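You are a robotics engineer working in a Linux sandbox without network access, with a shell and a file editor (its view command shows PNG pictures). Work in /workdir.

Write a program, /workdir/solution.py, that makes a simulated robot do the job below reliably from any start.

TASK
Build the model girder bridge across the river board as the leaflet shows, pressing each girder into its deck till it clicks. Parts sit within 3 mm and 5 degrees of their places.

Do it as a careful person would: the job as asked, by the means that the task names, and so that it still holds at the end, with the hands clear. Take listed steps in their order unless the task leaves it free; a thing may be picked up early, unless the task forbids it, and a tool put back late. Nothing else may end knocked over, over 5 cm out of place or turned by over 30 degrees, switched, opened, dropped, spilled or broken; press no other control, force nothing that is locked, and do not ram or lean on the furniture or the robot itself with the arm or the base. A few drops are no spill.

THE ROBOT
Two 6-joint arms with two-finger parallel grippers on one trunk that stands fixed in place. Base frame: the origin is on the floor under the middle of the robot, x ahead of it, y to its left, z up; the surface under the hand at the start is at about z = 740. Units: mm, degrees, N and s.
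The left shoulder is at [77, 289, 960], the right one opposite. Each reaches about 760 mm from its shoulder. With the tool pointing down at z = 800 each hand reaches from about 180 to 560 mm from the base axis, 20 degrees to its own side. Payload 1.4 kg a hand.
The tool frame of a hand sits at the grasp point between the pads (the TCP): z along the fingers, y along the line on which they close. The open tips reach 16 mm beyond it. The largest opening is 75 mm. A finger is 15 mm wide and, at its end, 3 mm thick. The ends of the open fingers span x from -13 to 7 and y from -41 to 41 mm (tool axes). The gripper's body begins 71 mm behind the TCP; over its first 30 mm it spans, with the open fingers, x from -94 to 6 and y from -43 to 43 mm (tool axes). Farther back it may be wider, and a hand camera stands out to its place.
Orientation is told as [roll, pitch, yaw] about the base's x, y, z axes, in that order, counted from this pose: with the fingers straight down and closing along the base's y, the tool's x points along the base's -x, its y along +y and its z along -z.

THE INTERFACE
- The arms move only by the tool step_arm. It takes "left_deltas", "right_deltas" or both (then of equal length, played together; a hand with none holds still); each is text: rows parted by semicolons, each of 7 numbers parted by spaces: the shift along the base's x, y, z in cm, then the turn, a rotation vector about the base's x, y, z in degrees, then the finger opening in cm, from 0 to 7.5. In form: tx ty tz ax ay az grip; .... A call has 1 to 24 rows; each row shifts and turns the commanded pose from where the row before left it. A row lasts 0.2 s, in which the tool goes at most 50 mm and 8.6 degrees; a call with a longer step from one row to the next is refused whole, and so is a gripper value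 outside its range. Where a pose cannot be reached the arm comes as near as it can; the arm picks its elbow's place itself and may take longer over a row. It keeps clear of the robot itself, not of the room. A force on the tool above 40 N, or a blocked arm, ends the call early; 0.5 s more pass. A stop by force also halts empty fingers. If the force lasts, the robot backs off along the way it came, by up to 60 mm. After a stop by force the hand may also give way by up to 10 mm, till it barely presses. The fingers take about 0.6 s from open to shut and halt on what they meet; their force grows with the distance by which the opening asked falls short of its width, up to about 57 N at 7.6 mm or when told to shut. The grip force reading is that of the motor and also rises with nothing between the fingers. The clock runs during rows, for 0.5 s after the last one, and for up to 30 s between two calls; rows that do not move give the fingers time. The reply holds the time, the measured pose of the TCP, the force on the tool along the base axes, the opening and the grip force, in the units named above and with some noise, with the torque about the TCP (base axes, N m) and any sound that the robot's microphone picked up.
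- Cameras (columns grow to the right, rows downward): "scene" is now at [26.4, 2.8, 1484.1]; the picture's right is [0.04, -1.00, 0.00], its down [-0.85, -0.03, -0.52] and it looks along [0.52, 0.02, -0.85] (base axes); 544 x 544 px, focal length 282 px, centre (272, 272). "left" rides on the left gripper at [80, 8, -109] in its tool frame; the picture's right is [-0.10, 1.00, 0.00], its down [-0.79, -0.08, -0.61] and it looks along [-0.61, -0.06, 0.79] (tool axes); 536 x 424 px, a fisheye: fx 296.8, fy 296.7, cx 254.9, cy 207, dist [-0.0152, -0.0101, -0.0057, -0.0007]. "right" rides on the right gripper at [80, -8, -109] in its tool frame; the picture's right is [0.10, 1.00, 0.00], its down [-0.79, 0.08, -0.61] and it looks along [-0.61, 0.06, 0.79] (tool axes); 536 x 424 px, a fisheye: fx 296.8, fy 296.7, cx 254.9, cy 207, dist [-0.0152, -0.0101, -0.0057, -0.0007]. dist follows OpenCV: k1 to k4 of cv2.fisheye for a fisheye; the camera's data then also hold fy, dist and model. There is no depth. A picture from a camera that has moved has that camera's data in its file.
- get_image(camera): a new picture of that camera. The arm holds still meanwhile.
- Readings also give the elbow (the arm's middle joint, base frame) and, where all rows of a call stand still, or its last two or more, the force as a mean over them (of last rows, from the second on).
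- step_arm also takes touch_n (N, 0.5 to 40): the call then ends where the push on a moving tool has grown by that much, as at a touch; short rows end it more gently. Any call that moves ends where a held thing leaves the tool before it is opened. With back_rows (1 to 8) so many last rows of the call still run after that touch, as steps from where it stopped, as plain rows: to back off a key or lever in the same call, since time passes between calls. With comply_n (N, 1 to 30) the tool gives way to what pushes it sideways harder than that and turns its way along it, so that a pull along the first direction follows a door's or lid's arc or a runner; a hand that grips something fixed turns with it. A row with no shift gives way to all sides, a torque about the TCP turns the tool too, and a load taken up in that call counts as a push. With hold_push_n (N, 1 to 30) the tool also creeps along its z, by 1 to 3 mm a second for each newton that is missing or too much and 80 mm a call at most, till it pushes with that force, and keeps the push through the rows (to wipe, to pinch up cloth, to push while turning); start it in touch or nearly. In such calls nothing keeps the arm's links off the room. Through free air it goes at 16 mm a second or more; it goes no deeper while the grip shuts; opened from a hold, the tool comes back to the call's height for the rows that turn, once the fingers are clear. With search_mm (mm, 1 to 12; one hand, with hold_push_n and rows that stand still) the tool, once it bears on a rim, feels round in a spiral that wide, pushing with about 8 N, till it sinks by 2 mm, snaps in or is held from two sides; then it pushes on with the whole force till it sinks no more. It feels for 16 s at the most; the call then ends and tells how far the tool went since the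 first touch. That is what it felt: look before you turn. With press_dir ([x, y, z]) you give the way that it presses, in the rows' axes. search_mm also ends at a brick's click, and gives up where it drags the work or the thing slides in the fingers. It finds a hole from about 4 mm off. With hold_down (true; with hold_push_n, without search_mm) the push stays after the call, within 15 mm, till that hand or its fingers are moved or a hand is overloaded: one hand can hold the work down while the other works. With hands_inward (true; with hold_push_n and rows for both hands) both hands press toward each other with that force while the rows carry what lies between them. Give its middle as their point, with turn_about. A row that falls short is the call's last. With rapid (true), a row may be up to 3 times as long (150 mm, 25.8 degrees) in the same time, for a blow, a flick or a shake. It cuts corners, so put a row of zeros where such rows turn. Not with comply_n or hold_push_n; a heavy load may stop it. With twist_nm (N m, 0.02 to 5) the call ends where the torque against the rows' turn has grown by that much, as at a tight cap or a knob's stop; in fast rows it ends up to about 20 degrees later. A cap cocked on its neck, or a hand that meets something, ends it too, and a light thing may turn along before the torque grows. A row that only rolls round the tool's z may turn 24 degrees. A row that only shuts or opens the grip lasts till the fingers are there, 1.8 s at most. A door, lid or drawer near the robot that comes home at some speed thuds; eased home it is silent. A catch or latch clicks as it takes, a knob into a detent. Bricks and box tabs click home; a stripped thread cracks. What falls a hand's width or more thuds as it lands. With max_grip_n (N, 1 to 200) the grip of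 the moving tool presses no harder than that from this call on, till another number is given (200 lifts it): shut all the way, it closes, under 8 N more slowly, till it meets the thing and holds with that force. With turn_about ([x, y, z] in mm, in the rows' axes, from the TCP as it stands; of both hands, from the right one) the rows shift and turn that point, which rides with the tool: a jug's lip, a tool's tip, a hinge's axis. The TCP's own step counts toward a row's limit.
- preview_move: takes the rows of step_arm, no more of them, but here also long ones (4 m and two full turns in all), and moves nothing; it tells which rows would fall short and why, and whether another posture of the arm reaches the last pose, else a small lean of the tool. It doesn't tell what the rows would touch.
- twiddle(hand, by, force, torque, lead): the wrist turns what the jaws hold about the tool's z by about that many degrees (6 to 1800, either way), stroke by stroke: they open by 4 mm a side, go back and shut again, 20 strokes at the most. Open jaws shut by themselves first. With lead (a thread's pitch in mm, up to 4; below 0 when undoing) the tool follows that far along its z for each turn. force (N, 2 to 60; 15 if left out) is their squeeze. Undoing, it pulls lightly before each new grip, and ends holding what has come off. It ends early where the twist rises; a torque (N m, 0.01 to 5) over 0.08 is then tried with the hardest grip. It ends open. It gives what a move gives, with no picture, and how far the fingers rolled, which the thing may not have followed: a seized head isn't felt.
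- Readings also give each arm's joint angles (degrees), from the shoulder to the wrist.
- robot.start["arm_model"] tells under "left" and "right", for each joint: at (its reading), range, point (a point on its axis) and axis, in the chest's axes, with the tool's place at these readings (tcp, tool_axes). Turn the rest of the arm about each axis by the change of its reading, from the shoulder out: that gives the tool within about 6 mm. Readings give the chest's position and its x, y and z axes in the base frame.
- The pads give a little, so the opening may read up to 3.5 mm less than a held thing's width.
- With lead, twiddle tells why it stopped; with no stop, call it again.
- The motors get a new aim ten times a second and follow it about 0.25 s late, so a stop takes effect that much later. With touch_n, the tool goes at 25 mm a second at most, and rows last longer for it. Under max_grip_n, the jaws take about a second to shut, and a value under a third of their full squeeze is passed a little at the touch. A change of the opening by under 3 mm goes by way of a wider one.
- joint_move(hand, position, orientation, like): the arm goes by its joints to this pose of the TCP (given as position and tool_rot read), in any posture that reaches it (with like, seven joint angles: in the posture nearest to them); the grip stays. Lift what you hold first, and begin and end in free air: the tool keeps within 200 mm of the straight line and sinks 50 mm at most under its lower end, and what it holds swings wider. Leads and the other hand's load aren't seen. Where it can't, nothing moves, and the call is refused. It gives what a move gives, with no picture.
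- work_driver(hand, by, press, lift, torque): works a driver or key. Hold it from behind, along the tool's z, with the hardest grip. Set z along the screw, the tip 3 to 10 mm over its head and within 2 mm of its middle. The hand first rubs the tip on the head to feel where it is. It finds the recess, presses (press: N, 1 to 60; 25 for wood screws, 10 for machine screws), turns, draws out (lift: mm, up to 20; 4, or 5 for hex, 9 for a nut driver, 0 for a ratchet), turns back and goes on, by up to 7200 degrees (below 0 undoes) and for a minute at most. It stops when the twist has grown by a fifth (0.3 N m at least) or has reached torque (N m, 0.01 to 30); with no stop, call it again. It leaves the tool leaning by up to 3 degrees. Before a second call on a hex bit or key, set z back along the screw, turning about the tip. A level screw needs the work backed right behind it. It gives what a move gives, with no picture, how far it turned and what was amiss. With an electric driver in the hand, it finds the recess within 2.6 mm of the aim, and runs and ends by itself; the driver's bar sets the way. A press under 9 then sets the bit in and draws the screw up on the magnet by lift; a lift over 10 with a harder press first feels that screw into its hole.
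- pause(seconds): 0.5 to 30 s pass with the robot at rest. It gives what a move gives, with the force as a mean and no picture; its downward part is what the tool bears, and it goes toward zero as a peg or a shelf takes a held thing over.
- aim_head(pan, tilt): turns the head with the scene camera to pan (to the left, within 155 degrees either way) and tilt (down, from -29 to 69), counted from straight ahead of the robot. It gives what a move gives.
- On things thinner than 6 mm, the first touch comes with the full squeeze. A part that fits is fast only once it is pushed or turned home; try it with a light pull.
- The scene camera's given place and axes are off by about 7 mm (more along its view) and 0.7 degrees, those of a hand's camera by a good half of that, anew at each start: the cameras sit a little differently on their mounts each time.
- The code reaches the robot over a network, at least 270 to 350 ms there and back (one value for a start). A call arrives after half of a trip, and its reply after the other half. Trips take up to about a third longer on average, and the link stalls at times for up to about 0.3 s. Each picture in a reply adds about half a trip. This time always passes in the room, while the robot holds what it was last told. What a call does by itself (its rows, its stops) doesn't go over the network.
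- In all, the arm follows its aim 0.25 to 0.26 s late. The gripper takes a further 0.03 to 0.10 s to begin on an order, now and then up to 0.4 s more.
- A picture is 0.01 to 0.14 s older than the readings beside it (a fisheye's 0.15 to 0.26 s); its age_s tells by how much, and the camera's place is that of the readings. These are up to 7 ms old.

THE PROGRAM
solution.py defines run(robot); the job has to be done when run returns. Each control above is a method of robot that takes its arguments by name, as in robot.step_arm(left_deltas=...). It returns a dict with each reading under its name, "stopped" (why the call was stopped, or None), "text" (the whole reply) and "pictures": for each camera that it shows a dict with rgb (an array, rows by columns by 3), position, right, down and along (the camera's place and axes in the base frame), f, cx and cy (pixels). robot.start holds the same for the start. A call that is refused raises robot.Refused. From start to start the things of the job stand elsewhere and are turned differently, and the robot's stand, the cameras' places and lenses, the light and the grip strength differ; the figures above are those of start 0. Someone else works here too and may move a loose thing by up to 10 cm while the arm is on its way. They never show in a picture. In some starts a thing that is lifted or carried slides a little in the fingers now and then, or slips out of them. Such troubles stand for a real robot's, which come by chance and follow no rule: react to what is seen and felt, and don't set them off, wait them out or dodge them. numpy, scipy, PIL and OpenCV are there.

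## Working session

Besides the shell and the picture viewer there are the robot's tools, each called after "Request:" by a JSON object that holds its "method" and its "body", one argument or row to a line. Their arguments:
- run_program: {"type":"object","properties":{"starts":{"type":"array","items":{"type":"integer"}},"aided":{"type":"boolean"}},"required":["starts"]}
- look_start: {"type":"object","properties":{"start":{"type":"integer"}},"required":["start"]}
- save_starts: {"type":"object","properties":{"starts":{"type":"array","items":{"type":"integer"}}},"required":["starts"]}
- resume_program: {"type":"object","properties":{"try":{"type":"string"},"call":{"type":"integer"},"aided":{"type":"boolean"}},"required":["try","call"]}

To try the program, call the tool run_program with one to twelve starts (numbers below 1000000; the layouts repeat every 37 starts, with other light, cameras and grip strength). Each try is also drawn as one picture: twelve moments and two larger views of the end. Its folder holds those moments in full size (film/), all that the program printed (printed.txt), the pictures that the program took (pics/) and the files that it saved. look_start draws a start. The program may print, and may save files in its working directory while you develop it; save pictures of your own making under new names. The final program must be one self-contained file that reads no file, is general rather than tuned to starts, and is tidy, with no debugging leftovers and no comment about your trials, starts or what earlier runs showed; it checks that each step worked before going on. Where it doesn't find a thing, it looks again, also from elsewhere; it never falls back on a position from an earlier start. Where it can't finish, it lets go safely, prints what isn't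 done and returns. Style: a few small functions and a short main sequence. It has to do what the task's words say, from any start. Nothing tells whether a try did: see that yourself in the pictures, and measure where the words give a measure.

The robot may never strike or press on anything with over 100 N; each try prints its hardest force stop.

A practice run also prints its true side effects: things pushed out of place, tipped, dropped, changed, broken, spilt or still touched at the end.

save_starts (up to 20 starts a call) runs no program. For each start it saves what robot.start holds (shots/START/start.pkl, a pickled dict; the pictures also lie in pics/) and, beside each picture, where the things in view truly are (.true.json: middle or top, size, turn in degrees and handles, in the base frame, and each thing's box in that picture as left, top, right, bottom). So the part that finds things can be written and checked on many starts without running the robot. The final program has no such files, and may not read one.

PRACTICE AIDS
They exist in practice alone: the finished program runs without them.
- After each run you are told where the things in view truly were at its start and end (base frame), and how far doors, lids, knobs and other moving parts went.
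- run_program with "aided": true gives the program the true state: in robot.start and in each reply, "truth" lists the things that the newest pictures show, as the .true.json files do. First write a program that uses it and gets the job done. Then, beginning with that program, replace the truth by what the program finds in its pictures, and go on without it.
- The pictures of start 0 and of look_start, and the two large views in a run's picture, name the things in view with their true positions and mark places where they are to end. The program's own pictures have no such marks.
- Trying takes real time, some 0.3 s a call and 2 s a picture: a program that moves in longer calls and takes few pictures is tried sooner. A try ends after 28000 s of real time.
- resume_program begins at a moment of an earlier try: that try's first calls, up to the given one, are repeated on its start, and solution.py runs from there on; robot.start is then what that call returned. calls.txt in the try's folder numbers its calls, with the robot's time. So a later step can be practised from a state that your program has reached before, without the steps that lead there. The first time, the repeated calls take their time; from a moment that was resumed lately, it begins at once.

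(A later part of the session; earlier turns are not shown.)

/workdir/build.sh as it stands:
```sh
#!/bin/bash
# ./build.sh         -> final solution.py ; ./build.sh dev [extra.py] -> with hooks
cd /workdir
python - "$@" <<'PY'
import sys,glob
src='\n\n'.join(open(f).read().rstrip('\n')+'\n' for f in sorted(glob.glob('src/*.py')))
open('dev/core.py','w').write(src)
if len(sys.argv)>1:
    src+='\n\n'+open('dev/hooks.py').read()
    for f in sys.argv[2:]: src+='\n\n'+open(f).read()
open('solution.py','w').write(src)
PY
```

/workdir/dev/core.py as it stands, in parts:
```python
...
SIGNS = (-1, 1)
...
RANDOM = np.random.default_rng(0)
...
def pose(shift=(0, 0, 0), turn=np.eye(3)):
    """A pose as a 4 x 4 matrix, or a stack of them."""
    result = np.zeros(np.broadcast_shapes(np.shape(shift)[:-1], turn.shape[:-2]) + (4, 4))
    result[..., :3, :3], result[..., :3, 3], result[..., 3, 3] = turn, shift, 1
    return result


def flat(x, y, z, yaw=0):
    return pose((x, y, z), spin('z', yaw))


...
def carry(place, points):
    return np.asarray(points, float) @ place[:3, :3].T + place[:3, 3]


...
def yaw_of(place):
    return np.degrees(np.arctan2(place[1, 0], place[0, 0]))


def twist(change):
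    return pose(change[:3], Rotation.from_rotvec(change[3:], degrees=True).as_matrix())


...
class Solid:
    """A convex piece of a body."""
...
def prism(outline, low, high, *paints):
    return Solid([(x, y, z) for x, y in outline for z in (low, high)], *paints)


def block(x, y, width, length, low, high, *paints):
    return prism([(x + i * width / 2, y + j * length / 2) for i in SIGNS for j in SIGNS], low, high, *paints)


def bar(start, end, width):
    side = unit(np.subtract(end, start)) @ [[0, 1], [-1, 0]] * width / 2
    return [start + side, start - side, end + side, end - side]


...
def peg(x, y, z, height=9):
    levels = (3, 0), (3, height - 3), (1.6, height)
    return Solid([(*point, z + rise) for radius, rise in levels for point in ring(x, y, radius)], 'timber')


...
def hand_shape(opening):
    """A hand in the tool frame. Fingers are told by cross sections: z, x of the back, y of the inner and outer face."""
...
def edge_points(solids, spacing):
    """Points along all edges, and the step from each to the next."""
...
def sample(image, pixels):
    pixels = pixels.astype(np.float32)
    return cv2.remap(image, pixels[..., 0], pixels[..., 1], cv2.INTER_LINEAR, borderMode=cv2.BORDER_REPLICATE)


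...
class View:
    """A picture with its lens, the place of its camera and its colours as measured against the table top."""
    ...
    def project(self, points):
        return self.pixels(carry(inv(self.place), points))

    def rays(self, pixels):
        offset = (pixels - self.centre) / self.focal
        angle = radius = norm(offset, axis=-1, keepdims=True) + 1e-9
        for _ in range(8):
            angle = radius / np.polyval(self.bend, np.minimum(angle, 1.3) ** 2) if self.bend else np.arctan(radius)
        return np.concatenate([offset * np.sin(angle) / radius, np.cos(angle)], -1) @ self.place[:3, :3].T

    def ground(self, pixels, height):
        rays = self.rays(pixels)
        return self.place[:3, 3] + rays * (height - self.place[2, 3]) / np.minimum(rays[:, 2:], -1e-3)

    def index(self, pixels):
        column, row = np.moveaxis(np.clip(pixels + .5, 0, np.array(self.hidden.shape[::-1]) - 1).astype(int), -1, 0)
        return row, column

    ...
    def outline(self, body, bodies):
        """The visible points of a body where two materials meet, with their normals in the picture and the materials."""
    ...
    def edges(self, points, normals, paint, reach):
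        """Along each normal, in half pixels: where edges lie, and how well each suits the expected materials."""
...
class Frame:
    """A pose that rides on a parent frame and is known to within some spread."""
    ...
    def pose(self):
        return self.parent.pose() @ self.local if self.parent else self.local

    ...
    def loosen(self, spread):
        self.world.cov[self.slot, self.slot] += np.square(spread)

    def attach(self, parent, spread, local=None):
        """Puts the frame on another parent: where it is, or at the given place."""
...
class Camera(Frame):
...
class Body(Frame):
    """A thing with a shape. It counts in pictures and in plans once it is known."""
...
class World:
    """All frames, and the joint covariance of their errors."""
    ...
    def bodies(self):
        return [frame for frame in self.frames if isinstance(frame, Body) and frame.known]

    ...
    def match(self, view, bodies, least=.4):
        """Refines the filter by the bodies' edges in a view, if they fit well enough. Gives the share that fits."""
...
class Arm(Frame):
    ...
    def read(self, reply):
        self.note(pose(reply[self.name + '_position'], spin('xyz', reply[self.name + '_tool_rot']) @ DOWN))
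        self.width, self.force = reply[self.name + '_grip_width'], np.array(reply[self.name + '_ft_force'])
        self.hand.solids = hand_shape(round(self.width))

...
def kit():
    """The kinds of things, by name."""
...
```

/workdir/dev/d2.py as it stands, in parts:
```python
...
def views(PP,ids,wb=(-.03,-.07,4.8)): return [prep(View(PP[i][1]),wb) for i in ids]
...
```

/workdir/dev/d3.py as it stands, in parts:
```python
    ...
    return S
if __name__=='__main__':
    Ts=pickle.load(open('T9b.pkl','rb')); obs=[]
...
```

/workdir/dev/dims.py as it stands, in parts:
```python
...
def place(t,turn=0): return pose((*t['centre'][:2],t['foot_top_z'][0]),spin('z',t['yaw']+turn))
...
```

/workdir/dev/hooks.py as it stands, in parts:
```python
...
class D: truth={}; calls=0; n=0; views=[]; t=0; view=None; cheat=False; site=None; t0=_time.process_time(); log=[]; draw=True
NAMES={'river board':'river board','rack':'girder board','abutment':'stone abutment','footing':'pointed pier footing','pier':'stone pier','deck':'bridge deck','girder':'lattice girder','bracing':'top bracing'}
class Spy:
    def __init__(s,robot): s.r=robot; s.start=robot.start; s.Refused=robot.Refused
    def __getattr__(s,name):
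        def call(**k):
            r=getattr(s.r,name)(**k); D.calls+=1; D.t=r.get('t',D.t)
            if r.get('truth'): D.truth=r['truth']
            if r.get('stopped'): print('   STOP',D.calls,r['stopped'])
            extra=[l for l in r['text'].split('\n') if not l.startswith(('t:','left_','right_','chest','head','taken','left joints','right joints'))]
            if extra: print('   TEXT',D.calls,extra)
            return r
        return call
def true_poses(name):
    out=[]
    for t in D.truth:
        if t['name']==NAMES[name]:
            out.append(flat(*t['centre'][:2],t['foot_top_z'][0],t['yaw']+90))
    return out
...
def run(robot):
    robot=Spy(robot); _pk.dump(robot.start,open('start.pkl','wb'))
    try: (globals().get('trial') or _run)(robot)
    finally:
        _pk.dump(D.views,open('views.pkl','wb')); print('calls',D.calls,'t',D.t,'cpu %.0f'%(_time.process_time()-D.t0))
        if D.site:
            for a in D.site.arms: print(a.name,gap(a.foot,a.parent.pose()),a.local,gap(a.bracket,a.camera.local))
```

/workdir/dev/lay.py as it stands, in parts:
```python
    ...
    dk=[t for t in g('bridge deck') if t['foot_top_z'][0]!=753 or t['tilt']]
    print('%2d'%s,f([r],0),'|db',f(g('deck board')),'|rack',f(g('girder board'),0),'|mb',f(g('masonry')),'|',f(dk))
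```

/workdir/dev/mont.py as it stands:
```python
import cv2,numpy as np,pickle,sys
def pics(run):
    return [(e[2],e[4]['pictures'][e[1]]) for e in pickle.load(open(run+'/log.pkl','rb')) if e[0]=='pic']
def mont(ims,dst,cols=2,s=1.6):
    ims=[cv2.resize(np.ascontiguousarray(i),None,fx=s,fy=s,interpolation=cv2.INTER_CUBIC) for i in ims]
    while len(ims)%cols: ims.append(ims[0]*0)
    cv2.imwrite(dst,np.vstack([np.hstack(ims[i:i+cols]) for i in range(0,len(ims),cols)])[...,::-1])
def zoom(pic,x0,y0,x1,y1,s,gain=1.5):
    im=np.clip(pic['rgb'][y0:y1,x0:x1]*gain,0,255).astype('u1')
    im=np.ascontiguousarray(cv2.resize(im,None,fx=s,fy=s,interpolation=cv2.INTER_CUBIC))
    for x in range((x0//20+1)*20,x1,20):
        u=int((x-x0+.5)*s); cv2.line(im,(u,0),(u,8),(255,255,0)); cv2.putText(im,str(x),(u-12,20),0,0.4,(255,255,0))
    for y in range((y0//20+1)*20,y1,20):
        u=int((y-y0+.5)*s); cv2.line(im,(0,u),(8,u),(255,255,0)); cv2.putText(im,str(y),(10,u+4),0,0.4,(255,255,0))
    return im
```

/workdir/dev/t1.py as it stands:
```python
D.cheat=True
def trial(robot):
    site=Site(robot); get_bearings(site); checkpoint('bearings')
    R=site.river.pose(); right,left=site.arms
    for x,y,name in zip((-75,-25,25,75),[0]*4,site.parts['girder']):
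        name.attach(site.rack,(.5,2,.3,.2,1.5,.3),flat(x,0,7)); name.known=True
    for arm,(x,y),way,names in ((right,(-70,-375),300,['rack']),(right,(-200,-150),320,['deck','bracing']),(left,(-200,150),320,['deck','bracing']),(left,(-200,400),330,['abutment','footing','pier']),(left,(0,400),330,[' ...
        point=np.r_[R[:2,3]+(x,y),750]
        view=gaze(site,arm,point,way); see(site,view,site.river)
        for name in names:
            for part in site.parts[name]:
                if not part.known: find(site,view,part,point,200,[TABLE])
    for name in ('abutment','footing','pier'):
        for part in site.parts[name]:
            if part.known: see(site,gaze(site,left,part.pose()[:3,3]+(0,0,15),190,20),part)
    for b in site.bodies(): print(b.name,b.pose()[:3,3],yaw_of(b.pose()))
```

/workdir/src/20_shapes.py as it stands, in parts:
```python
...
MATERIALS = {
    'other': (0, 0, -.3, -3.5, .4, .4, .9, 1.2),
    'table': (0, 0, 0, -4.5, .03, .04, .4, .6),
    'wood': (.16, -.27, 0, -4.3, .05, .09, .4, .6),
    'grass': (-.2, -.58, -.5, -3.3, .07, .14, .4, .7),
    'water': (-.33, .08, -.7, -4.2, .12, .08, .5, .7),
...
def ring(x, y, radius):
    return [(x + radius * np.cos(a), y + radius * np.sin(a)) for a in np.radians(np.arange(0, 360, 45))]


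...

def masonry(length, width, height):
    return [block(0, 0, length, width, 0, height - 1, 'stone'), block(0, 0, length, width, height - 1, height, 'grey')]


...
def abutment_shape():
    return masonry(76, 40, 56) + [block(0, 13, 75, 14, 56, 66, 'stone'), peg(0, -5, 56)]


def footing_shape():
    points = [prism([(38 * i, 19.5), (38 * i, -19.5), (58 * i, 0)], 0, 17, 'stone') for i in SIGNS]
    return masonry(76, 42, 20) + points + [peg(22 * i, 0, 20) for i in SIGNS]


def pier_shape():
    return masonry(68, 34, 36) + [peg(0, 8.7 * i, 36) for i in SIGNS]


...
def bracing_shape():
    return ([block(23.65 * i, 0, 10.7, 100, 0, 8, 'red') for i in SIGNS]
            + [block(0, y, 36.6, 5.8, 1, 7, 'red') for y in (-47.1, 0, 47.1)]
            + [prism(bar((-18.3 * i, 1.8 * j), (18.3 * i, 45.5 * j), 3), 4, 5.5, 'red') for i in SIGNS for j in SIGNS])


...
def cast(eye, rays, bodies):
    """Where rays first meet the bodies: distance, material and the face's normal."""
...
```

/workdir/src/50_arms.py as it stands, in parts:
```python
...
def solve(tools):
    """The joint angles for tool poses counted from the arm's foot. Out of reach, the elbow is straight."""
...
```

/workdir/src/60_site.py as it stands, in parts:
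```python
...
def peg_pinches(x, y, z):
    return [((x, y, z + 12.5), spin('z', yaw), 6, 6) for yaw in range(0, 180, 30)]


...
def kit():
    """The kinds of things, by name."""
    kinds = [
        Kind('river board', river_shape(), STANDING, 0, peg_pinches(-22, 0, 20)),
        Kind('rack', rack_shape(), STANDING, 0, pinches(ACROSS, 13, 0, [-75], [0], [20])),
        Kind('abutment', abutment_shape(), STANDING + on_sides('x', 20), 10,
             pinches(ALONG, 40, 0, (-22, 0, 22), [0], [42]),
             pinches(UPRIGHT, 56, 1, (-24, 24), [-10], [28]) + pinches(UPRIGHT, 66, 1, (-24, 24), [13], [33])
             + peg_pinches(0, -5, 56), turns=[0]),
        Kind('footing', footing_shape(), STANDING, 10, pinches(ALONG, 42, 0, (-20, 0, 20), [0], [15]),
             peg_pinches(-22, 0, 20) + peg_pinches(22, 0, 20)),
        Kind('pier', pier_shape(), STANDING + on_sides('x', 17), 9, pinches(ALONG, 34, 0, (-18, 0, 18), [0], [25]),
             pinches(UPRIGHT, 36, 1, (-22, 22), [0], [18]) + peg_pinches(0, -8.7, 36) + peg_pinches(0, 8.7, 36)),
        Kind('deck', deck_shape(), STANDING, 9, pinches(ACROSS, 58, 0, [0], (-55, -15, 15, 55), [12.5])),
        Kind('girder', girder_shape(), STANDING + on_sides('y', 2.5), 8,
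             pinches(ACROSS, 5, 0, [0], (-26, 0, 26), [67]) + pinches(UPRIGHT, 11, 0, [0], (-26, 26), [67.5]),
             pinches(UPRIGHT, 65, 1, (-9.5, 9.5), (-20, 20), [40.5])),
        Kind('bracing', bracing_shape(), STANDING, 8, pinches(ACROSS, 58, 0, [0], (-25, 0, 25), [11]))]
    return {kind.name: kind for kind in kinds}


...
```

```bash
cd /workdir; python - <<'EOF'
p='dev/hooks.py'; s=open(p).read()
s=s.replace("class Spy:","_logf=open('log.txt','w'); _print=print\ndef print(*a,**k): _print(*a,**k,file=_logf,flush=True)\nclass Spy:")
s=s.replace("        _pk.dump(D.views,open('views.pkl','wb')); print(","        _pk.dump(D.views,open('views.pkl','wb')); _print(")
open(p,'w').write(s)
EOF
cat > dev/off.py <<'EOF'
from core import *
import core,pickle,glob
np.set_printoptions(precision=2,suppress=True,linewidth=170)
K=kit()
def load(pat): 
    out=[]
    for d in sorted(glob.glob('/workdir/runs/'+pat)):
        for r in pickle.load(open(d+'/views.pkl','rb')): r['run']=d.split('/')[-1]; out.append(r)
    return out
def rebuild(r,with_bodies=True):
    """world, view for a record: the camera fixed at its estimated place"""
    w=World(); tool=Frame(w,None,r['place']@inv(r['local']),np.zeros(6)); cam=Camera(w,tool,r['local'],np.full(6,1e-3)); cam.tint=r['tint']
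    covers=()
    if r['arm']:
        h=Body(w,'hand',hand_shape(round(r['width']))); h.attach(tool,0,np.eye(4)); h.known=True; covers=h.solids[:10]
    B=[]
    for n,T in (r.get('bodies',[]) if with_bodies else []):
        if n in K: b=Body(w,n,K[n].solids); b.local=T; b.known=True; B.append(b)
    return w,View(r['picture'],cam,covers),B
def crop(v,w,b,s=6,pad=12,size=None):
    P=v.project(v.outline(b,list(dict.fromkeys(w.bodies()+[b])))[0]); lo=np.maximum(P.min(0)-pad,0).astype(int); hi=(P.max(0)+pad).astype(int)
    im=v.lens['rgb'][lo[1]:hi[1],lo[0]:hi[0]]
    if size: s=size/max(im.shape[:2])
    im=np.clip(im*(230/np.percentile(im,99)),0,255).astype('u1'); im=cv2.resize(im,None,fx=s,fy=s,interpolation=cv2.INTER_CUBIC)
    for u in (P-lo+.5)*s-.5: cv2.circle(im,(int(u[0]*8),int(u[1]*8)),9,(0,255,0),-1,cv2.LINE_AA,3)
    if size: im=cv2.copyMakeBorder(im,0,size-im.shape[0],0,size-im.shape[1],0)
    return im
def sheet(ims,cols,path='/workdir/v/a.png'):
    ims=list(ims)
    while len(ims)%cols: ims.append(ims[0]*0)
    cv2.imwrite(path,np.vstack([np.hstack(ims[i:i+cols]) for i in range(0,len(ims),cols)])[...,::-1])
EOF
cd dev; python - <<'EOF'
from off import *
R=[r for r in load('012_*') if r['no']>33 and r['no']<900 and r['fits'] and r['fits'][0][0] in('abutment','pier') and r['fits'][0][1]>.4]
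ims=[]
for r in [r for r in R if r['fits'][0][0]=='abutment'][:12:2]+[r for r in R if r['fits'][0][0]=='pier'][:2]:
    w,v,B=rebuild(r); T=r['fits'][0][2][0][1]; b=min(B,key=lambda b:norm(b.local-T))
    b.loosen([3,3,3,2,2,2]); q=w.match(v,[b],0); print(r['run'],r['no'],round(q,2),b.pose()[:3,3],Rotation.from_matrix(b.pose()[:3,:3]).as_euler('xyz',True))
    ims.append(crop(v,w,b,size=440))
sheet(ims,4)
EOF
```

```text
012_start1 34 0.43 [432.46 311.74 742.88] [  0.2    1.75 164.26]
012_start13 35 0.73 [292.57 441.02 735.57] [  2.07  -0.34 -21.23]
012_start17 35 0.67 [643.17 493.15 740.37] [  2.95   0.16 -56.31]
012_start24 37 0.51 [715.59 395.41 740.92] [  1.4   -0.56 101.38]
012_start27 38 0.55 [578.35 279.49 744.38] [   0.87    2.88 -142.84]
012_start3 37 0.49 [653.7  385.96 740.34] [ 1.35 -1.09 67.74]
012_start1 40 0.71 [357.27 322.96 735.12] [-1.11 -0.44 92.6 ]
012_start13 41 0.7 [592.61 341.43 739.09] [   0.35    2.56 -129.28]
```

View /workdir/v/a.png

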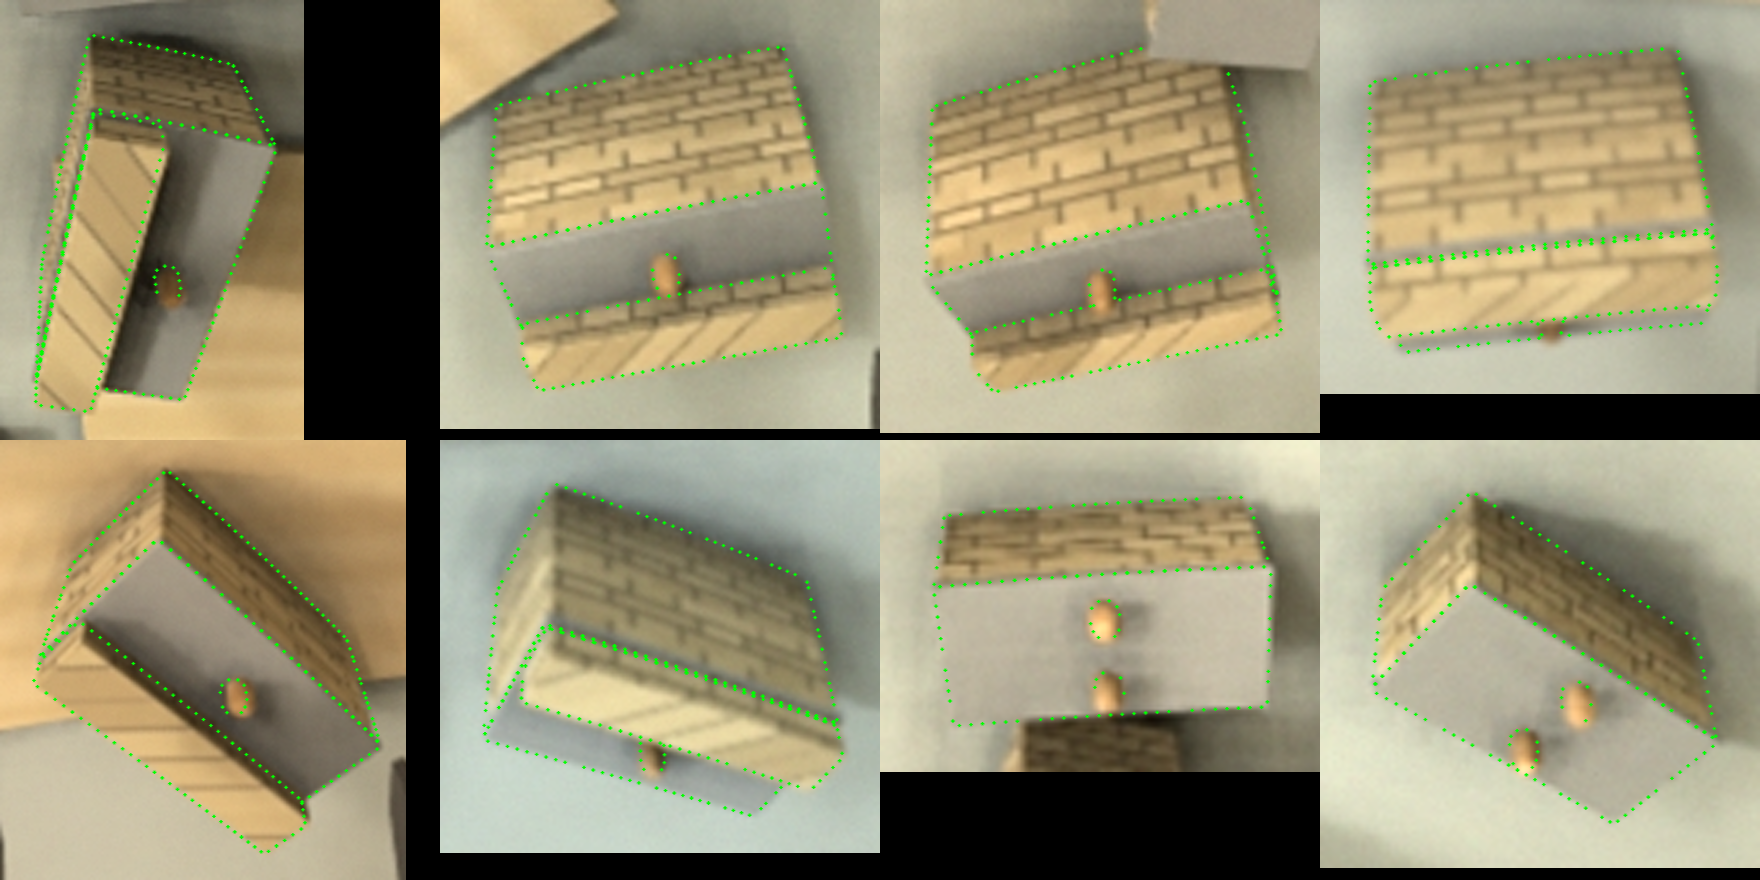

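```bash
cd /workdir/dev; python - <<'EOF'
from off import *
R={(r['run'],r['no']):r for r in load('012_*')}
ims=[]
for key in (('012_start24',37),('012_start3',37),('012_start9',36),('012_start27',38),('012_start24',35),('012_start17',39)):
    r=R[key]; w,v,B=rebuild(r); T=r['fits'][0][2][0][1]; b=min(B,key=lambda b:norm(b.local-T))
    P=v.project(carry(b.pose(),b.points)); lo=np.maximum(P.min(0)-8,0).astype(int); hi=(P.max(0)+8).astype(int)
    im=v.lens['rgb'][lo[1]:hi[1],lo[0]:hi[0]].astype(np.float32); s=560/max(im.shape[:2])
    im=cv2.resize(np.clip(im*230/np.percentile(im,99),0,255).astype('u1'),None,fx=s,fy=s,interpolation=cv2.INTER_LANCZOS4)
    ims.append(cv2.copyMakeBorder(im,0,560-im.shape[0],0,560-im.shape[1],0))
sheet(ims,3)
EOF
```

```text
(no output)
```

View /workdir/v/a.png

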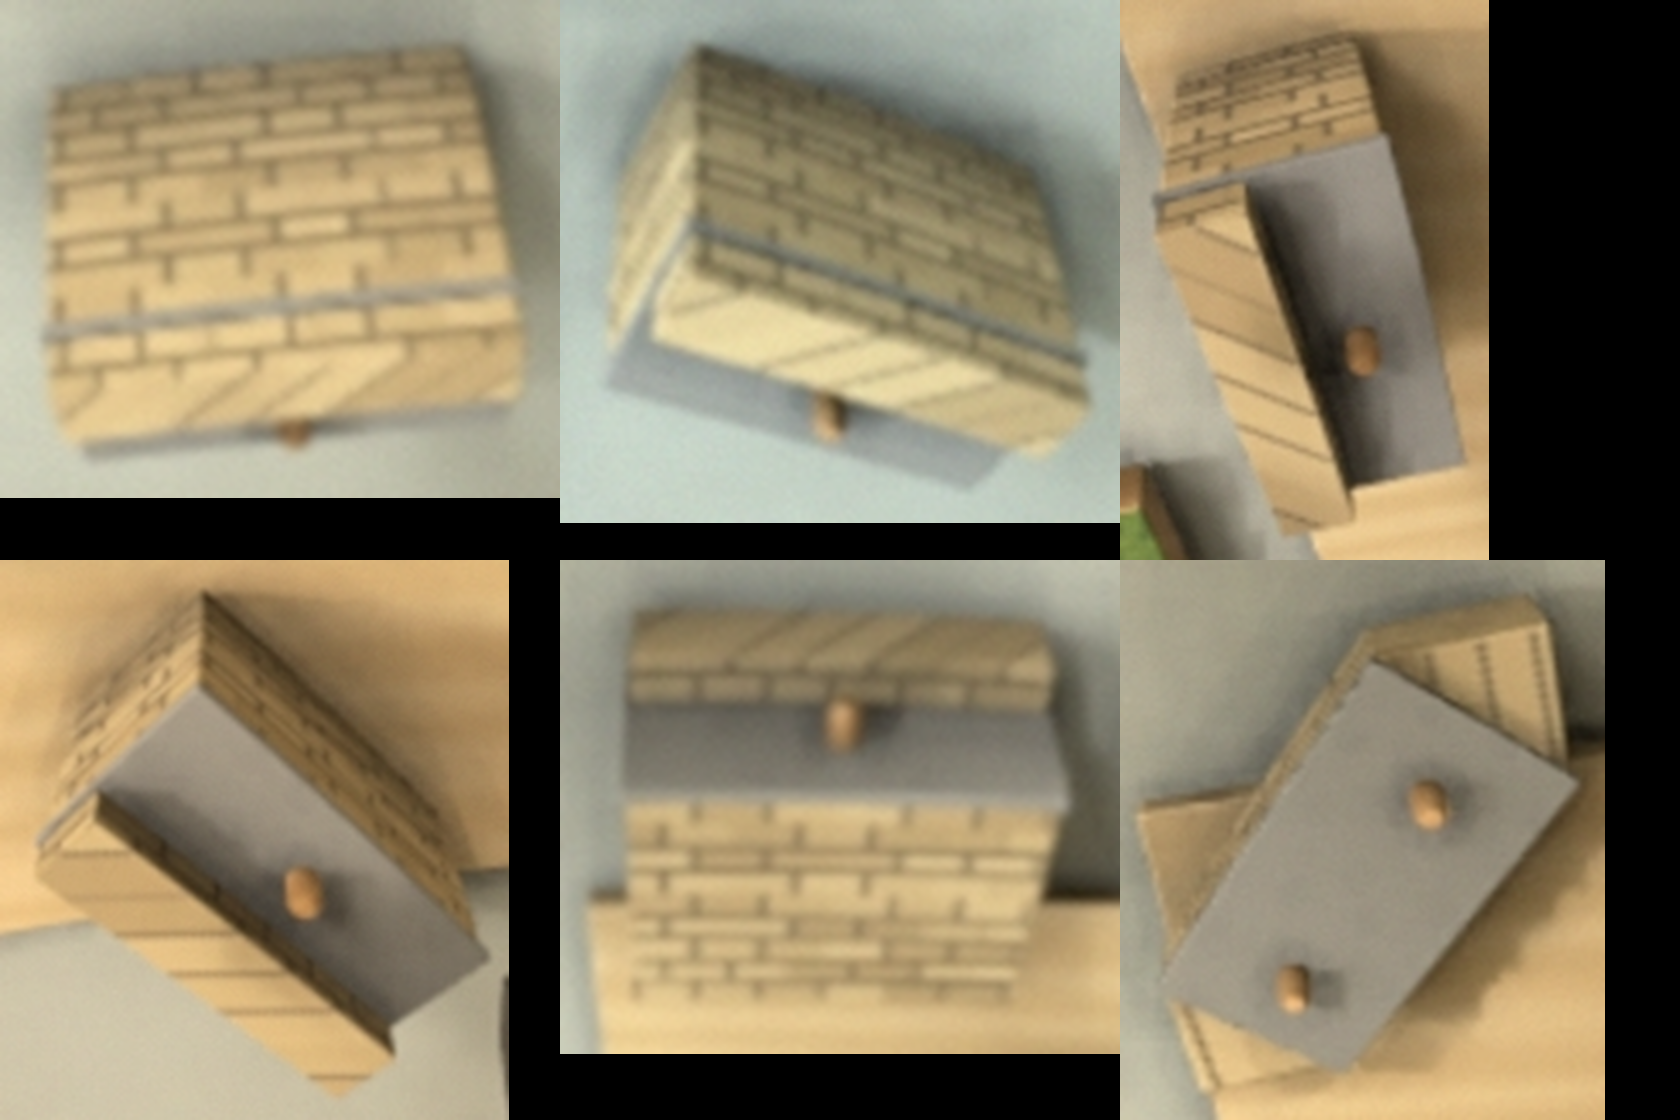

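```bash
cd /workdir/dev; cat > dim2.py <<'EOF'
from off import *
from scipy.spatial import cKDTree
import sys
def mas(L,W,H,l,w,c): return [block(0,0,l,w,0,H-c,'stone'),block(0,0,L,W,H-c,H,'grey')]
def girder(L,a,b,TL,c,d,tab,ty,f1,h1,f2,h2,f3,sw,st,t,py,ph,z0):
    def strut(foot, head): return Solid([(x, y, z) for y, z in bar((foot, 10.8), (head, 67.4), sw) for x in (-st/2, st/2)], 'red')
    return ([block(0,0,t,L,a,b,'red'),block(0,0,t,TL,c,d,'red')]+[block(0,ty*i,t,tab,z0,a,'red') for i in SIGNS]+[block(0,py*i,2.7,2.7,d,ph,'red') for i in SIGNS]
      +[strut(f*i,h*i) for f,h in ((f1,h1),(f2,h2),(f3,.3)) for i in SIGNS])
SH={'abutment':(lambda L,W,H,l,w,c,wl,y0,y1,wh,py,ph: mas(L,W,H,l,w,c)+[block(0,(y0+y1)/2,wl,y1-y0,H,wh,'stone'),peg(0,py,H,ph)],[76,40,56,74,38,2,74,6,19,66,-5,9]),
 'pier':(lambda L,W,H,l,w,c,py,ph: mas(L,W,H,l,w,c)+[peg(0,py*i,H,ph) for i in SIGNS],[68,34,36,66,32,2,8.7,9]),
 'footing':(lambda L,W,H,l,w,c,px,ph,cx,cy,tip,ch: mas(L,W,H,l,w,c)+[peg(px*i,0,H,ph) for i in SIGNS]+[prism([(cx*i,cy),(cx*i,-cy),(tip*i,0)],0,ch,'stone') for i in SIGNS],[76,42,20,74,40,2,22,9,37,19.5,58,17]),
 'bracing':(lambda W,L,H,bw,ey,ew,mw,z0,z1,xa,xb,xw,x0,x1: [block((W-bw)/2*i,0,bw,L,0,H,'red') for i in SIGNS]+[block(0,y,W-2*bw,w,z0,z1,'red') for y,w in ((-ey,ew),(0,mw),(ey,ew))]+[prism(bar((-18.3*i,xa*j),(18.3*i,xb*j),xw),x0,x1,'red') for i in SIGNS for j in SIGNS],[58,100,8,10.7,47.1,5.8,5.8,1,7,1.8,45.5,3,4,5.5]),
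 'deck':(lambda W,L,H,tw,tl,th,sx,sy,sw,sl,rx,rw,r0,r1,rl: [block(0,0,W,L,0,H,'grey'),block(0,0,tw,tl,H,th,'track')]+[block(sx*i,sy*j,sw,sl,H-.01,H+.01,'hole') for i in SIGNS for j in SIGNS]+[block(rx*i,0,rw,rl,r0,r1,'brass') for i in SIGNS],[58,183,10,30,181,12,23.6,55,5.6,14.6,8.85,1.3,12.5,15,182]),
 'girder':(girder,[170,8,14,107.4,62,73,14,55,78.3,52.5,26,51.7,26.3,4.4,4,5,42,80,0])}
NAMES={'abutment':'stone abutment','footing':'pointed pier footing','pier':'stone pier','deck':'bridge deck','girder':'lattice girder','bracing':'top bracing'}
def fit(name,recs,bias=True,iters=4,zfree=False):
    make,p0=SH[name]; p=np.array(p0,float); n=len(p); obs=[]; inst={}
    for r in recs:
        if not r['arm']: continue
        last={}
        for nm,q,bs in r['fits']:
            for bn,T in bs:
                if bn==name and q>.4: last[tuple((T[:2,3]/20).round())]=T
        for T in last.values():
            tr=[t for t in r['truth'] if t['name']==NAMES[name] and norm(np.array(t['centre'][:2])-T[:2,3])<9 and not t['tilt']]
            if not tr or abs(tr[0]['foot_top_z'][0]-T[2,3])>6: continue
            t=tr[0]; key=(r['run'],*t['centre']); yaw=t['yaw']+90+180*round((yaw_of(T)-t['yaw']-90)/180)
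            if name=='abutment' and t['foot_top_z'][1]-t['foot_top_z'][0]<60: continue
            inst.setdefault(key,[len(inst),flat(*T[:2,3],t['foot_top_z'][0],yaw)])
            w,v,B=rebuild(r); b=min([b for b in B if b.name==name] or [None],key=lambda b:b and norm(b.local[:3,3]-T[:3,3]))
            if b is None or norm(b.local[:3,3]-T[:3,3])>10: b=Body(w,name,make(*p)); b.known=True
            v.place0=v.place; obs.append([w,v,b,key,np.zeros(6)]); v.evidence=None
    N=n+1+4*len(inst)+6*len(obs); bb=0
    for it in range(iters):
        sol=make(*p); P,S=edge_points(sol,2.5); dP=[]
        for k in range(n):
            q=p.copy(); q[k]+=1e-4; Q=edge_points(make(*q),2.5)[0]
            if len(Q)!=len(P): q[k]-=2e-4; Q=edge_points(make(*q),2.5)[0]; Q=2*P-Q if len(Q)==len(P) else P
            d=(Q-P)/1e-4; d[norm(d,axis=1)>5]=0; dP.append(d)
        dP=np.array(dP); tree=cKDTree(P); H=np.zeros((N,N)); g=np.zeros(N); Q=[]; E=[]
        H[:n,:n]=np.eye(n)/1.5**2; g[:n]=(np.array(p0)-p)/1.5**2; H[n,n]=1 if bias else 1e9
        for k,(w,v,b,key,c) in enumerate(obs):
            i,T=inst[key]; b.solids,b.points,b.steps,b.local=sol,P,S,T; v.place=twist(np.r_[v.place0[:3,3]+c[:3],0,0,0])@twist(np.r_[0,0,0,c[3:]])@pose(turn=v.place0[:3,:3])
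            pts,nrm,paint=v.outline(b,w.bodies())
            if len(pts)<5: continue
            off,st=v.edges(pts,nrm,paint,5); px=v.project(pts); idx=tree.query(carry(inv(T),pts))[1]
            slope=np.stack([((v.project(pts+s)-px)*nrm).sum(1)*10 for s in .1*np.eye(3)],1)
            lum=[sample(v.rgb,(px+s*2*nrm)[None])[0].mean(1) for s in (-1,1)]; con=(lum[0]-lum[1])/(lum[0]+lum[1])
            win=(2,1.2,.8,.6,.6,.6)[it]; pull=st*np.exp(-.5*((off-bb*con[:,None])/win)**2); tot=pull.sum(1)+1e-9; sup=tot/(tot+.15); y=(pull*off).sum(1)/tot-bb*con
            A=np.hstack([np.einsum('kpi,pi->pk',dP[:,idx]@T[:3,:3].T,slope),con[:,None],slope,np.radians(np.cross(pts-T[:3,3],slope))[:,2:],-slope,-np.radians(np.cross(pts-v.place[:3,3],slope))])
            ii=np.r_[0:n+1,n+1+4*i+np.arange(4),n+1+4*len(inst)+6*k+np.arange(6)]; W=sup/1.
            H[np.ix_(ii,ii)]+=A.T*W@A; g[ii]+=A.T@(W*y); pr=1/np.array([1,1,1,.2,.2,.2])**2; H[ii[-6:],ii[-6:]]+=pr; g[ii[-6:]]-=pr*c; Q.append(sup.mean()); E.append(np.sqrt((W*y*y).sum()/W.sum()))
        for i in range(len(inst)): j=n+1+4*i+np.arange(4); H[j,j]+=[.01,.01,1 if zfree else 1e3,.1]
        H+=np.eye(N)*1e-6; x=np.linalg.solve(H,g); p+=x[:n]; bb+=x[n]
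        for key,(i,T) in inst.items(): d=x[n+1+4*i:][:4]; inst[key][1]=flat(*(T[:3,3]+d[:3]),yaw_of(T)+d[3])
        for k,o in enumerate(obs): o[4]=o[4]+x[n+1+4*len(inst)+6*k:][:6]
    sd=np.sqrt(np.diag(inv(H)))
    print(name,len(inst),len(obs),'q %.2f rms %.2f bias %.2f+-%.2f'%(np.mean(Q),np.mean(E),bb,sd[n])); print('  ',' '.join('%s=%.1f(%.1f)'%t for t in zip(make.__code__.co_varnames,p,sd)))
if __name__=='__main__':
    R=load(sys.argv[1])
    for name in sys.argv[2:]: fit(name,R,iters=6)
EOF
time python dim2.py '01[02]_*' abutment pier footing bracing deck
```

```text
abutment 15 31 q 0.59 rms 0.32 bias -0.30+-0.16
   L=76.0(0.2) W=39.9(0.1) H=56.5(0.1) l=74.4(0.2) w=38.3(0.1) c=3.3(0.1) wl=74.4(0.2) y0=4.1(0.1) y1=18.9(0.1) wh=66.4(0.1) py=-6.5(0.1) ph=9.0(0.4)
pier 8 16 q 0.65 rms 0.40 bias -0.97+-0.27
   L=68.1(0.2) W=33.9(0.2) H=35.8(0.2) l=66.2(0.2) w=32.0(0.2) c=2.0(0.3) py=8.6(0.1) ph=8.9(0.4)
footing 7 14 q 0.65 rms 0.33 bias -0.13+-0.27
   L=75.6(0.2) W=42.0(0.2) H=20.3(0.3) l=74.5(0.8) w=39.9(0.3) c=1.2(0.3) px=22.0(0.1) ph=8.9(0.4) cx=37.1(1.1) cy=19.6(1.0) tip=57.8(0.2) ch=17.4(0.4)
bracing 18 18 q 0.73 rms 0.34 bias -0.12+-0.15
   W=59.7(0.2) L=103.0(0.4) H=1.6(0.4) bw=11.2(0.2) ey=48.0(0.1) ew=7.3(0.2) mw=6.9(0.3) z0=0.6(0.4) z1=0.6(0.3) xa=2.0(0.1) xb=45.7(0.1) xw=3.5(0.1) x0=-1.8(0.3) x1=0.1(0.3)
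deck 13 13 q 0.66 rms 0.25 bias 0.06+-0.16
   W=57.9(0.2) L=182.2(0.4) H=10.5(0.2) tw=30.0(0.2) tl=177.9(0.5) th=12.8(0.3) sx=23.5(0.1) sy=54.9(0.1) sw=5.3(0.2) sl=14.5(0.3) rx=8.8(0.0) rw=2.0(0.2) r0=13.5(0.3) r1=15.8(0.3) rl=181.7(0.9)
real	0m16.541s
user	0m17.001s
sys	0m0.449s
```

```bash
cd /workdir/dev; python - <<'EOF'
from mont import *
P=pics('../runs/009_start18')
a=zoom(P[22][1],180,90,400,250,4,1.6); b=zoom(P[24][1],160,10,380,230,4,1.6)[:640]; c=zoom(P[19][1],0,0,536,300,2,1.5); 
d=zoom(P[23][1],150,40,400,190,4,1.6)
top=np.hstack([a,b]); bot=np.hstack([c[:600,:760],d[:600,:1000]])
cv2.imwrite('../v/a.png',np.vstack([top,bot])[...,::-1])
EOF
```

```text
(no output)
```

View /workdir/v/a.png

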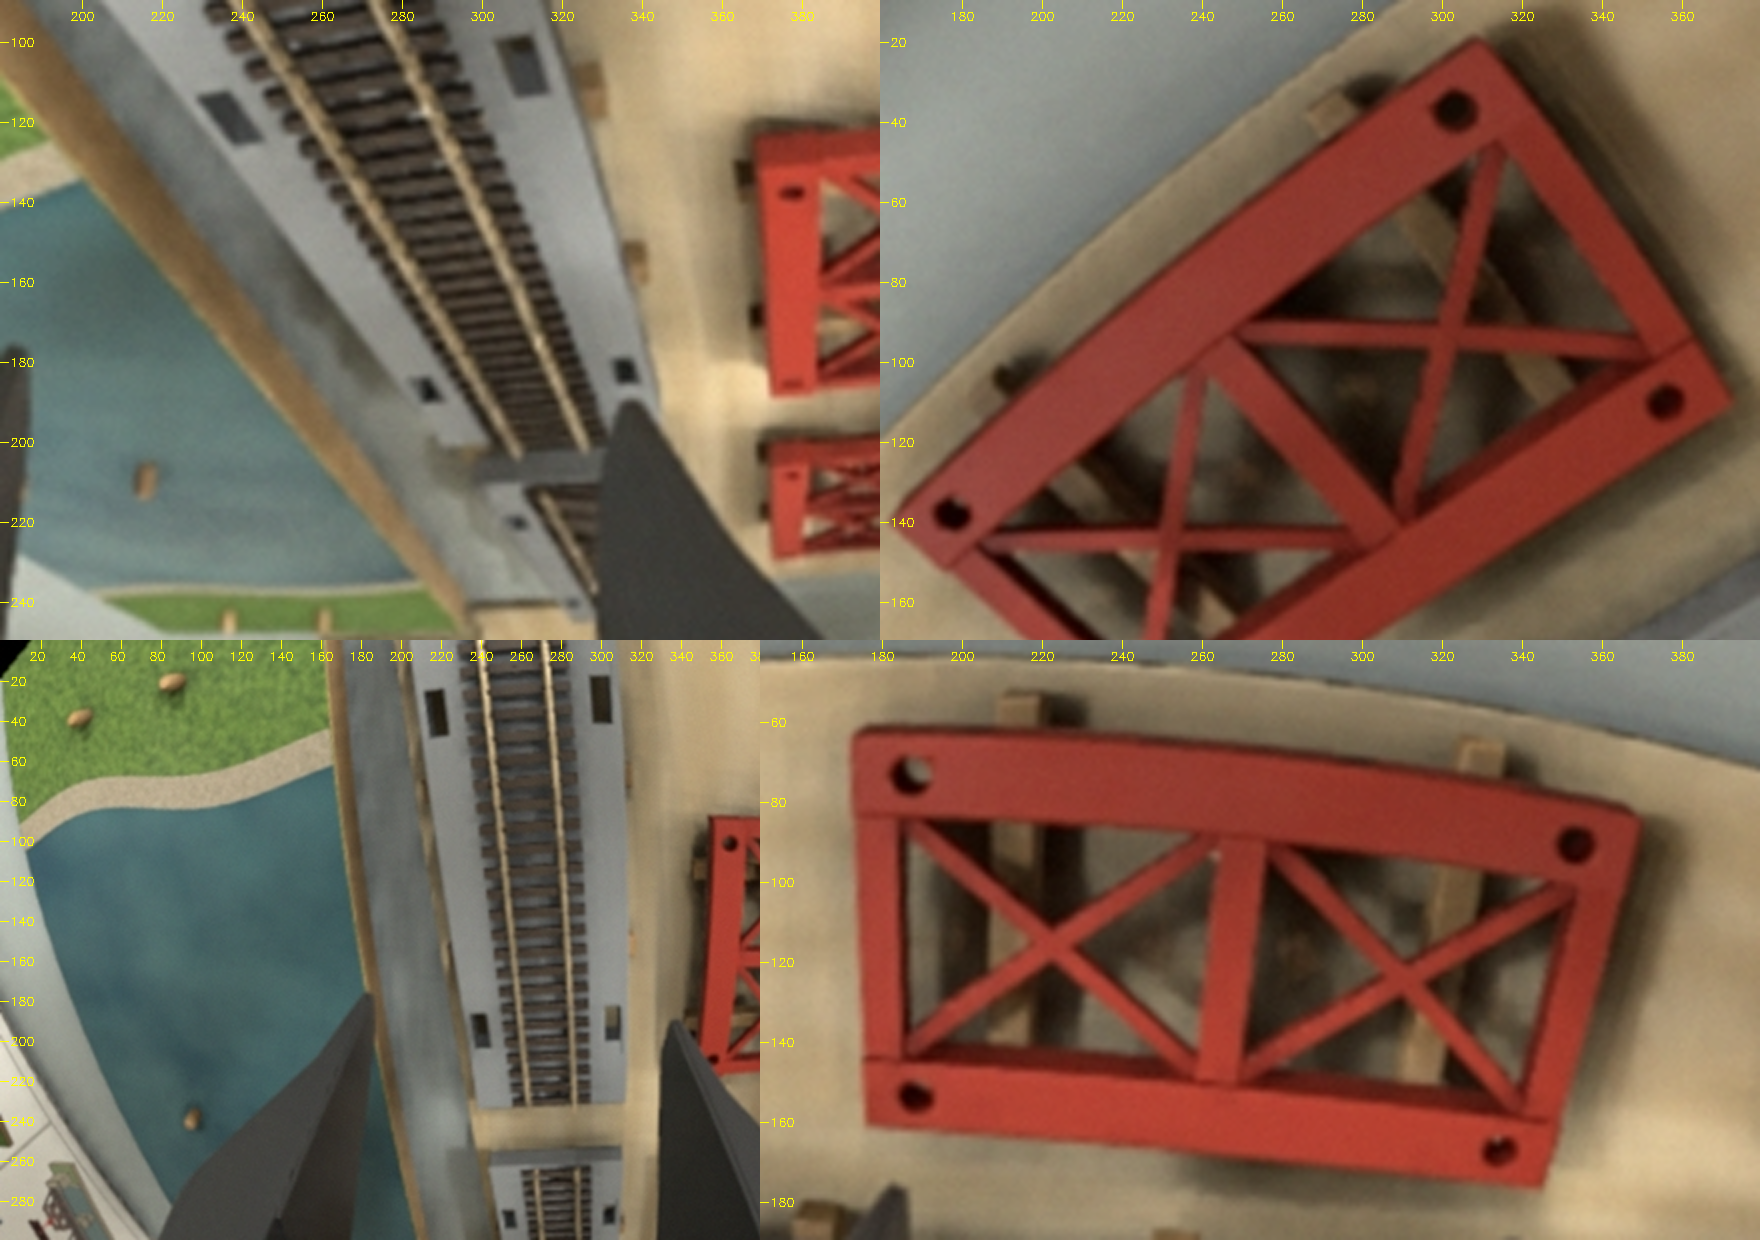

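```bash
cd /workdir; python - <<'EOF'
p='/workdir/src/20_shapes.py'; s=open(p).read()
s=s.replace('''def masonry(length, width, height):
    return [block(0, 0, length, width, 0, height - 1, 'stone'), block(0, 0, length, width, height - 1, height, 'grey')]
''','''def masonry(length, width, height, cap):
    return [block(0, 0, length - 1.8, width - 1.8, 0, height - cap, 'stone'),
            block(0, 0, length, width, height - cap, height, 'grey')]
''')
s=s.replace("masonry(76, 40, 56) + [block(0, 13, 75, 14, 56, 66, 'stone'), peg(0, -5, 56)]","masonry(76, 40, 56, 3) + [block(0, 11.5, 74.2, 15, 56, 66, 'stone'), peg(0, -6.5, 56)]")
s=s.replace("[(38 * i, 19.5), (38 * i, -19.5), (58 * i, 0)]","[(37.1 * i, 20), (37.1 * i, -20), (58 * i, 0)]").replace("masonry(76, 42, 20)","masonry(76, 42, 20, 2)").replace("masonry(68, 34, 36)","masonry(68, 34, 36, 2)")
s=s.replace("""            + [block(0, y, 36.6, 5.8, 1, 7, 'red') for y in (-47.1, 0, 47.1)]
""","""            + [prism(ring(23.6 * i, 42 * j, 2.3), 7.99, 8.01, 'hole') for i in SIGNS for j in SIGNS]
            + [block(0, y, 36.6, 5.8, 1, 7, 'red') for y in (-47.1, 0, 47.1)]
""")
open(p,'w').write(s)
p='/workdir/src/60_site.py'; s=open(p).read()
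s=s.replace("peg_pinches(0, -5, 56)","peg_pinches(0, -6.5, 56)")
open(p,'w').write(s)
EOF
./build.sh dev dev/t1.py; cd dev; cat > col.py <<'EOF'
from off import *
import sys
names=list(MATERIALS); data={n:[] for n in names}
def bodies_of(r):
    w,v,B=rebuild(r)
    for t in r['truth']:
        if t['name'] in('deck board','masonry board'):
            b=Body(w,'board',[block(0,0,160,420 if 'deck' in t['name'] else 235,0,6,'wood')]); b.local=flat(*t['centre'][:2],740,t['yaw']+90); b.known=True
    return w,v
R=load(sys.argv[1]); last={}
for r in R:
    if 'bodies' in r: last[r['run']]=r['bodies']
for r in R:
    if not r['fits'] or r['no']>=900 or 'start24' in r['run'] or (r['no']<20 and r['no']>8): continue
    r['bodies']=last[r['run']]; w,v=bodies_of(r)
    H,W=v.hidden.shape; px=np.stack(np.meshgrid(np.arange(0,W,2),np.arange(0,H,2)),-1).reshape(-1,2).astype(float)
    d,p,n=cast(v.place[:3,3],v.rays(px),w.bodies()); g=v.ground(px,740)
    p[(p==0)&(g[:,0]>380)&(g[:,0]<620)&(abs(g[:,1])<600)]=1; d=np.where(p==1,norm(g-v.place[:3,3],axis=1),d)
    P=p.reshape((H+1)//2,-1).astype('u1'); k=np.ones((3,3),'u1'); pure=(cv2.erode(P,k)==cv2.dilate(P,k)).ravel()
    ok=~v.hidden[v.index(px)]; C=v.colours[v.index(px)]
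    for i,nm in enumerate(names):
        m=np.flatnonzero((p==i)&ok&(pure if nm not in('brass','hole','sand','timber','track') else True)&((d<380)|(i==0)|(r['arm'] is None)))
        if len(m)>10 and r['arm']: data[nm].append(C[RANDOM.choice(m,200)])
for nm in names:
    if not data[nm]: continue
    X=np.vstack(data[nm]); med=np.median(X,0); sp=(np.percentile(X,90,0)-np.percentile(X,10,0))/2.56; Z=np.clip((X-med)/sp,-2.5,2.5); c=np.corrcoef(Z.T)
    within=np.median([(np.percentile(x,90,0)-np.percentile(x,10,0))/2.56 for x in data[nm]],0)
    print('%-7s'%nm,len(data[nm]),med,sp,'within',within,'corr rb %.1f rl %.1f bl %.1f'%(c[0,1],c[0,2],c[1,2]))
im=np.full((900,1200,3),255,'u1'); cols=[(200,200,200),(120,120,120),(0,200,255),(0,160,0),(200,120,0),(180,180,255),(0,80,140),(0,140,200),(255,0,255),(80,0,80),(0,255,255),(0,0,0),(0,0,255),(50,50,50)]
for nm,c in zip(names,cols):
    if data[nm]:
        X=np.vstack(data[nm]); 
        for x in X[RANDOM.choice(len(X),2500)]: cv2.circle(im,(int(350+x[0]*600),int(250-x[1]*700)),1,c,-1)
for nm in names:
    if data[nm]: x=np.median(np.vstack(data[nm]),0); cv2.putText(im,nm,(int(350+x[0]*600),int(250-x[1]*700)),0,.5,(0,0,0),1)
cv2.imwrite('../v/a.png',im); pickle.dump(data,open('col.pkl','wb'))
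EOF
python col.py '01[02]_*'
```

```text
other   97 [ 0.01 -0.01 -0.02 -5.64] [0.03 0.03 0.25 0.82] within [0.03 0.03 0.21 0.65] corr rb -0.7 rl -0.1 bl 0.3
table   95 [ 0.   -0.   -0.05 -5.68] [0.05 0.08 0.18 0.44] within [0.01 0.02 0.15 0.35] corr rb -1.0 rl -0.2 bl 0.2
wood    97 [ 0.14 -0.2  -0.03 -5.41] [0.06 0.09 0.24 0.78] within [0.05 0.06 0.2  0.69] corr rb -0.9 rl -0.2 bl 0.2
grass   72 [-0.17 -0.56 -0.48 -4.05] [0.01 0.05 0.16 0.32] within [0.01 0.03 0.04 0.2 ] corr rb 0.1 rl -0.1 bl 0.6
water   54 [-0.26  0.07 -0.55 -5.22] [0.04 0.04 0.25 0.35] within [0.03 0.02 0.08 0.23] corr rb -0.3 rl 0.2 bl 0.5
sand    54 [ 0.09 -0.13 -0.08 -4.65] [0.04 0.06 0.25 0.41] within [0.04 0.05 0.08 0.29] corr rb 0.2 rl 0.1 bl 0.4
timber  92 [ 0.2  -0.29 -0.51 -3.84] [0.07 0.11 0.29 0.68] within [0.07 0.1  0.2  0.46] corr rb -0.3 rl -0.2 bl 0.4
stone   62 [ 0.13 -0.21 -0.32 -3.58] [0.02 0.04 0.27 0.56] within [0.01 0.03 0.24 0.47] corr rb -0.8 rl -0.4 bl 0.5
grey    90 [ 0.02  0.02 -0.21 -4.9 ] [0.01 0.02 0.17 0.81] within [0.01 0.01 0.1  0.66] corr rb -0.7 rl -0.5 bl 0.5
track   69 [ 0.1  -0.07 -0.79 -2.11] [0.05 0.07 0.38 0.46] within [0.04 0.07 0.3  0.24] corr rb -0.9 rl -0.4 bl 0.3
brass   63 [ 0.12 -0.12 -0.42 -2.06] [0.03 0.05 0.38 0.33] within [0.02 0.03 0.18 0.14] corr rb -0.9 rl -0.6 bl 0.5
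hole    62 [ 0.03 -0.02 -0.88 -2.26] [0.28 0.11 0.57 0.45] within [0.07 0.08 0.39 0.27] corr rb -0.7 rl -0.1 bl 0.7
red     56 [ 0.92 -0.21 -0.71 -3.34] [0.13 0.1  0.3  0.93] within [0.08 0.06 0.23 0.76] corr rb -0.6 rl -0.3 bl 0.8
```

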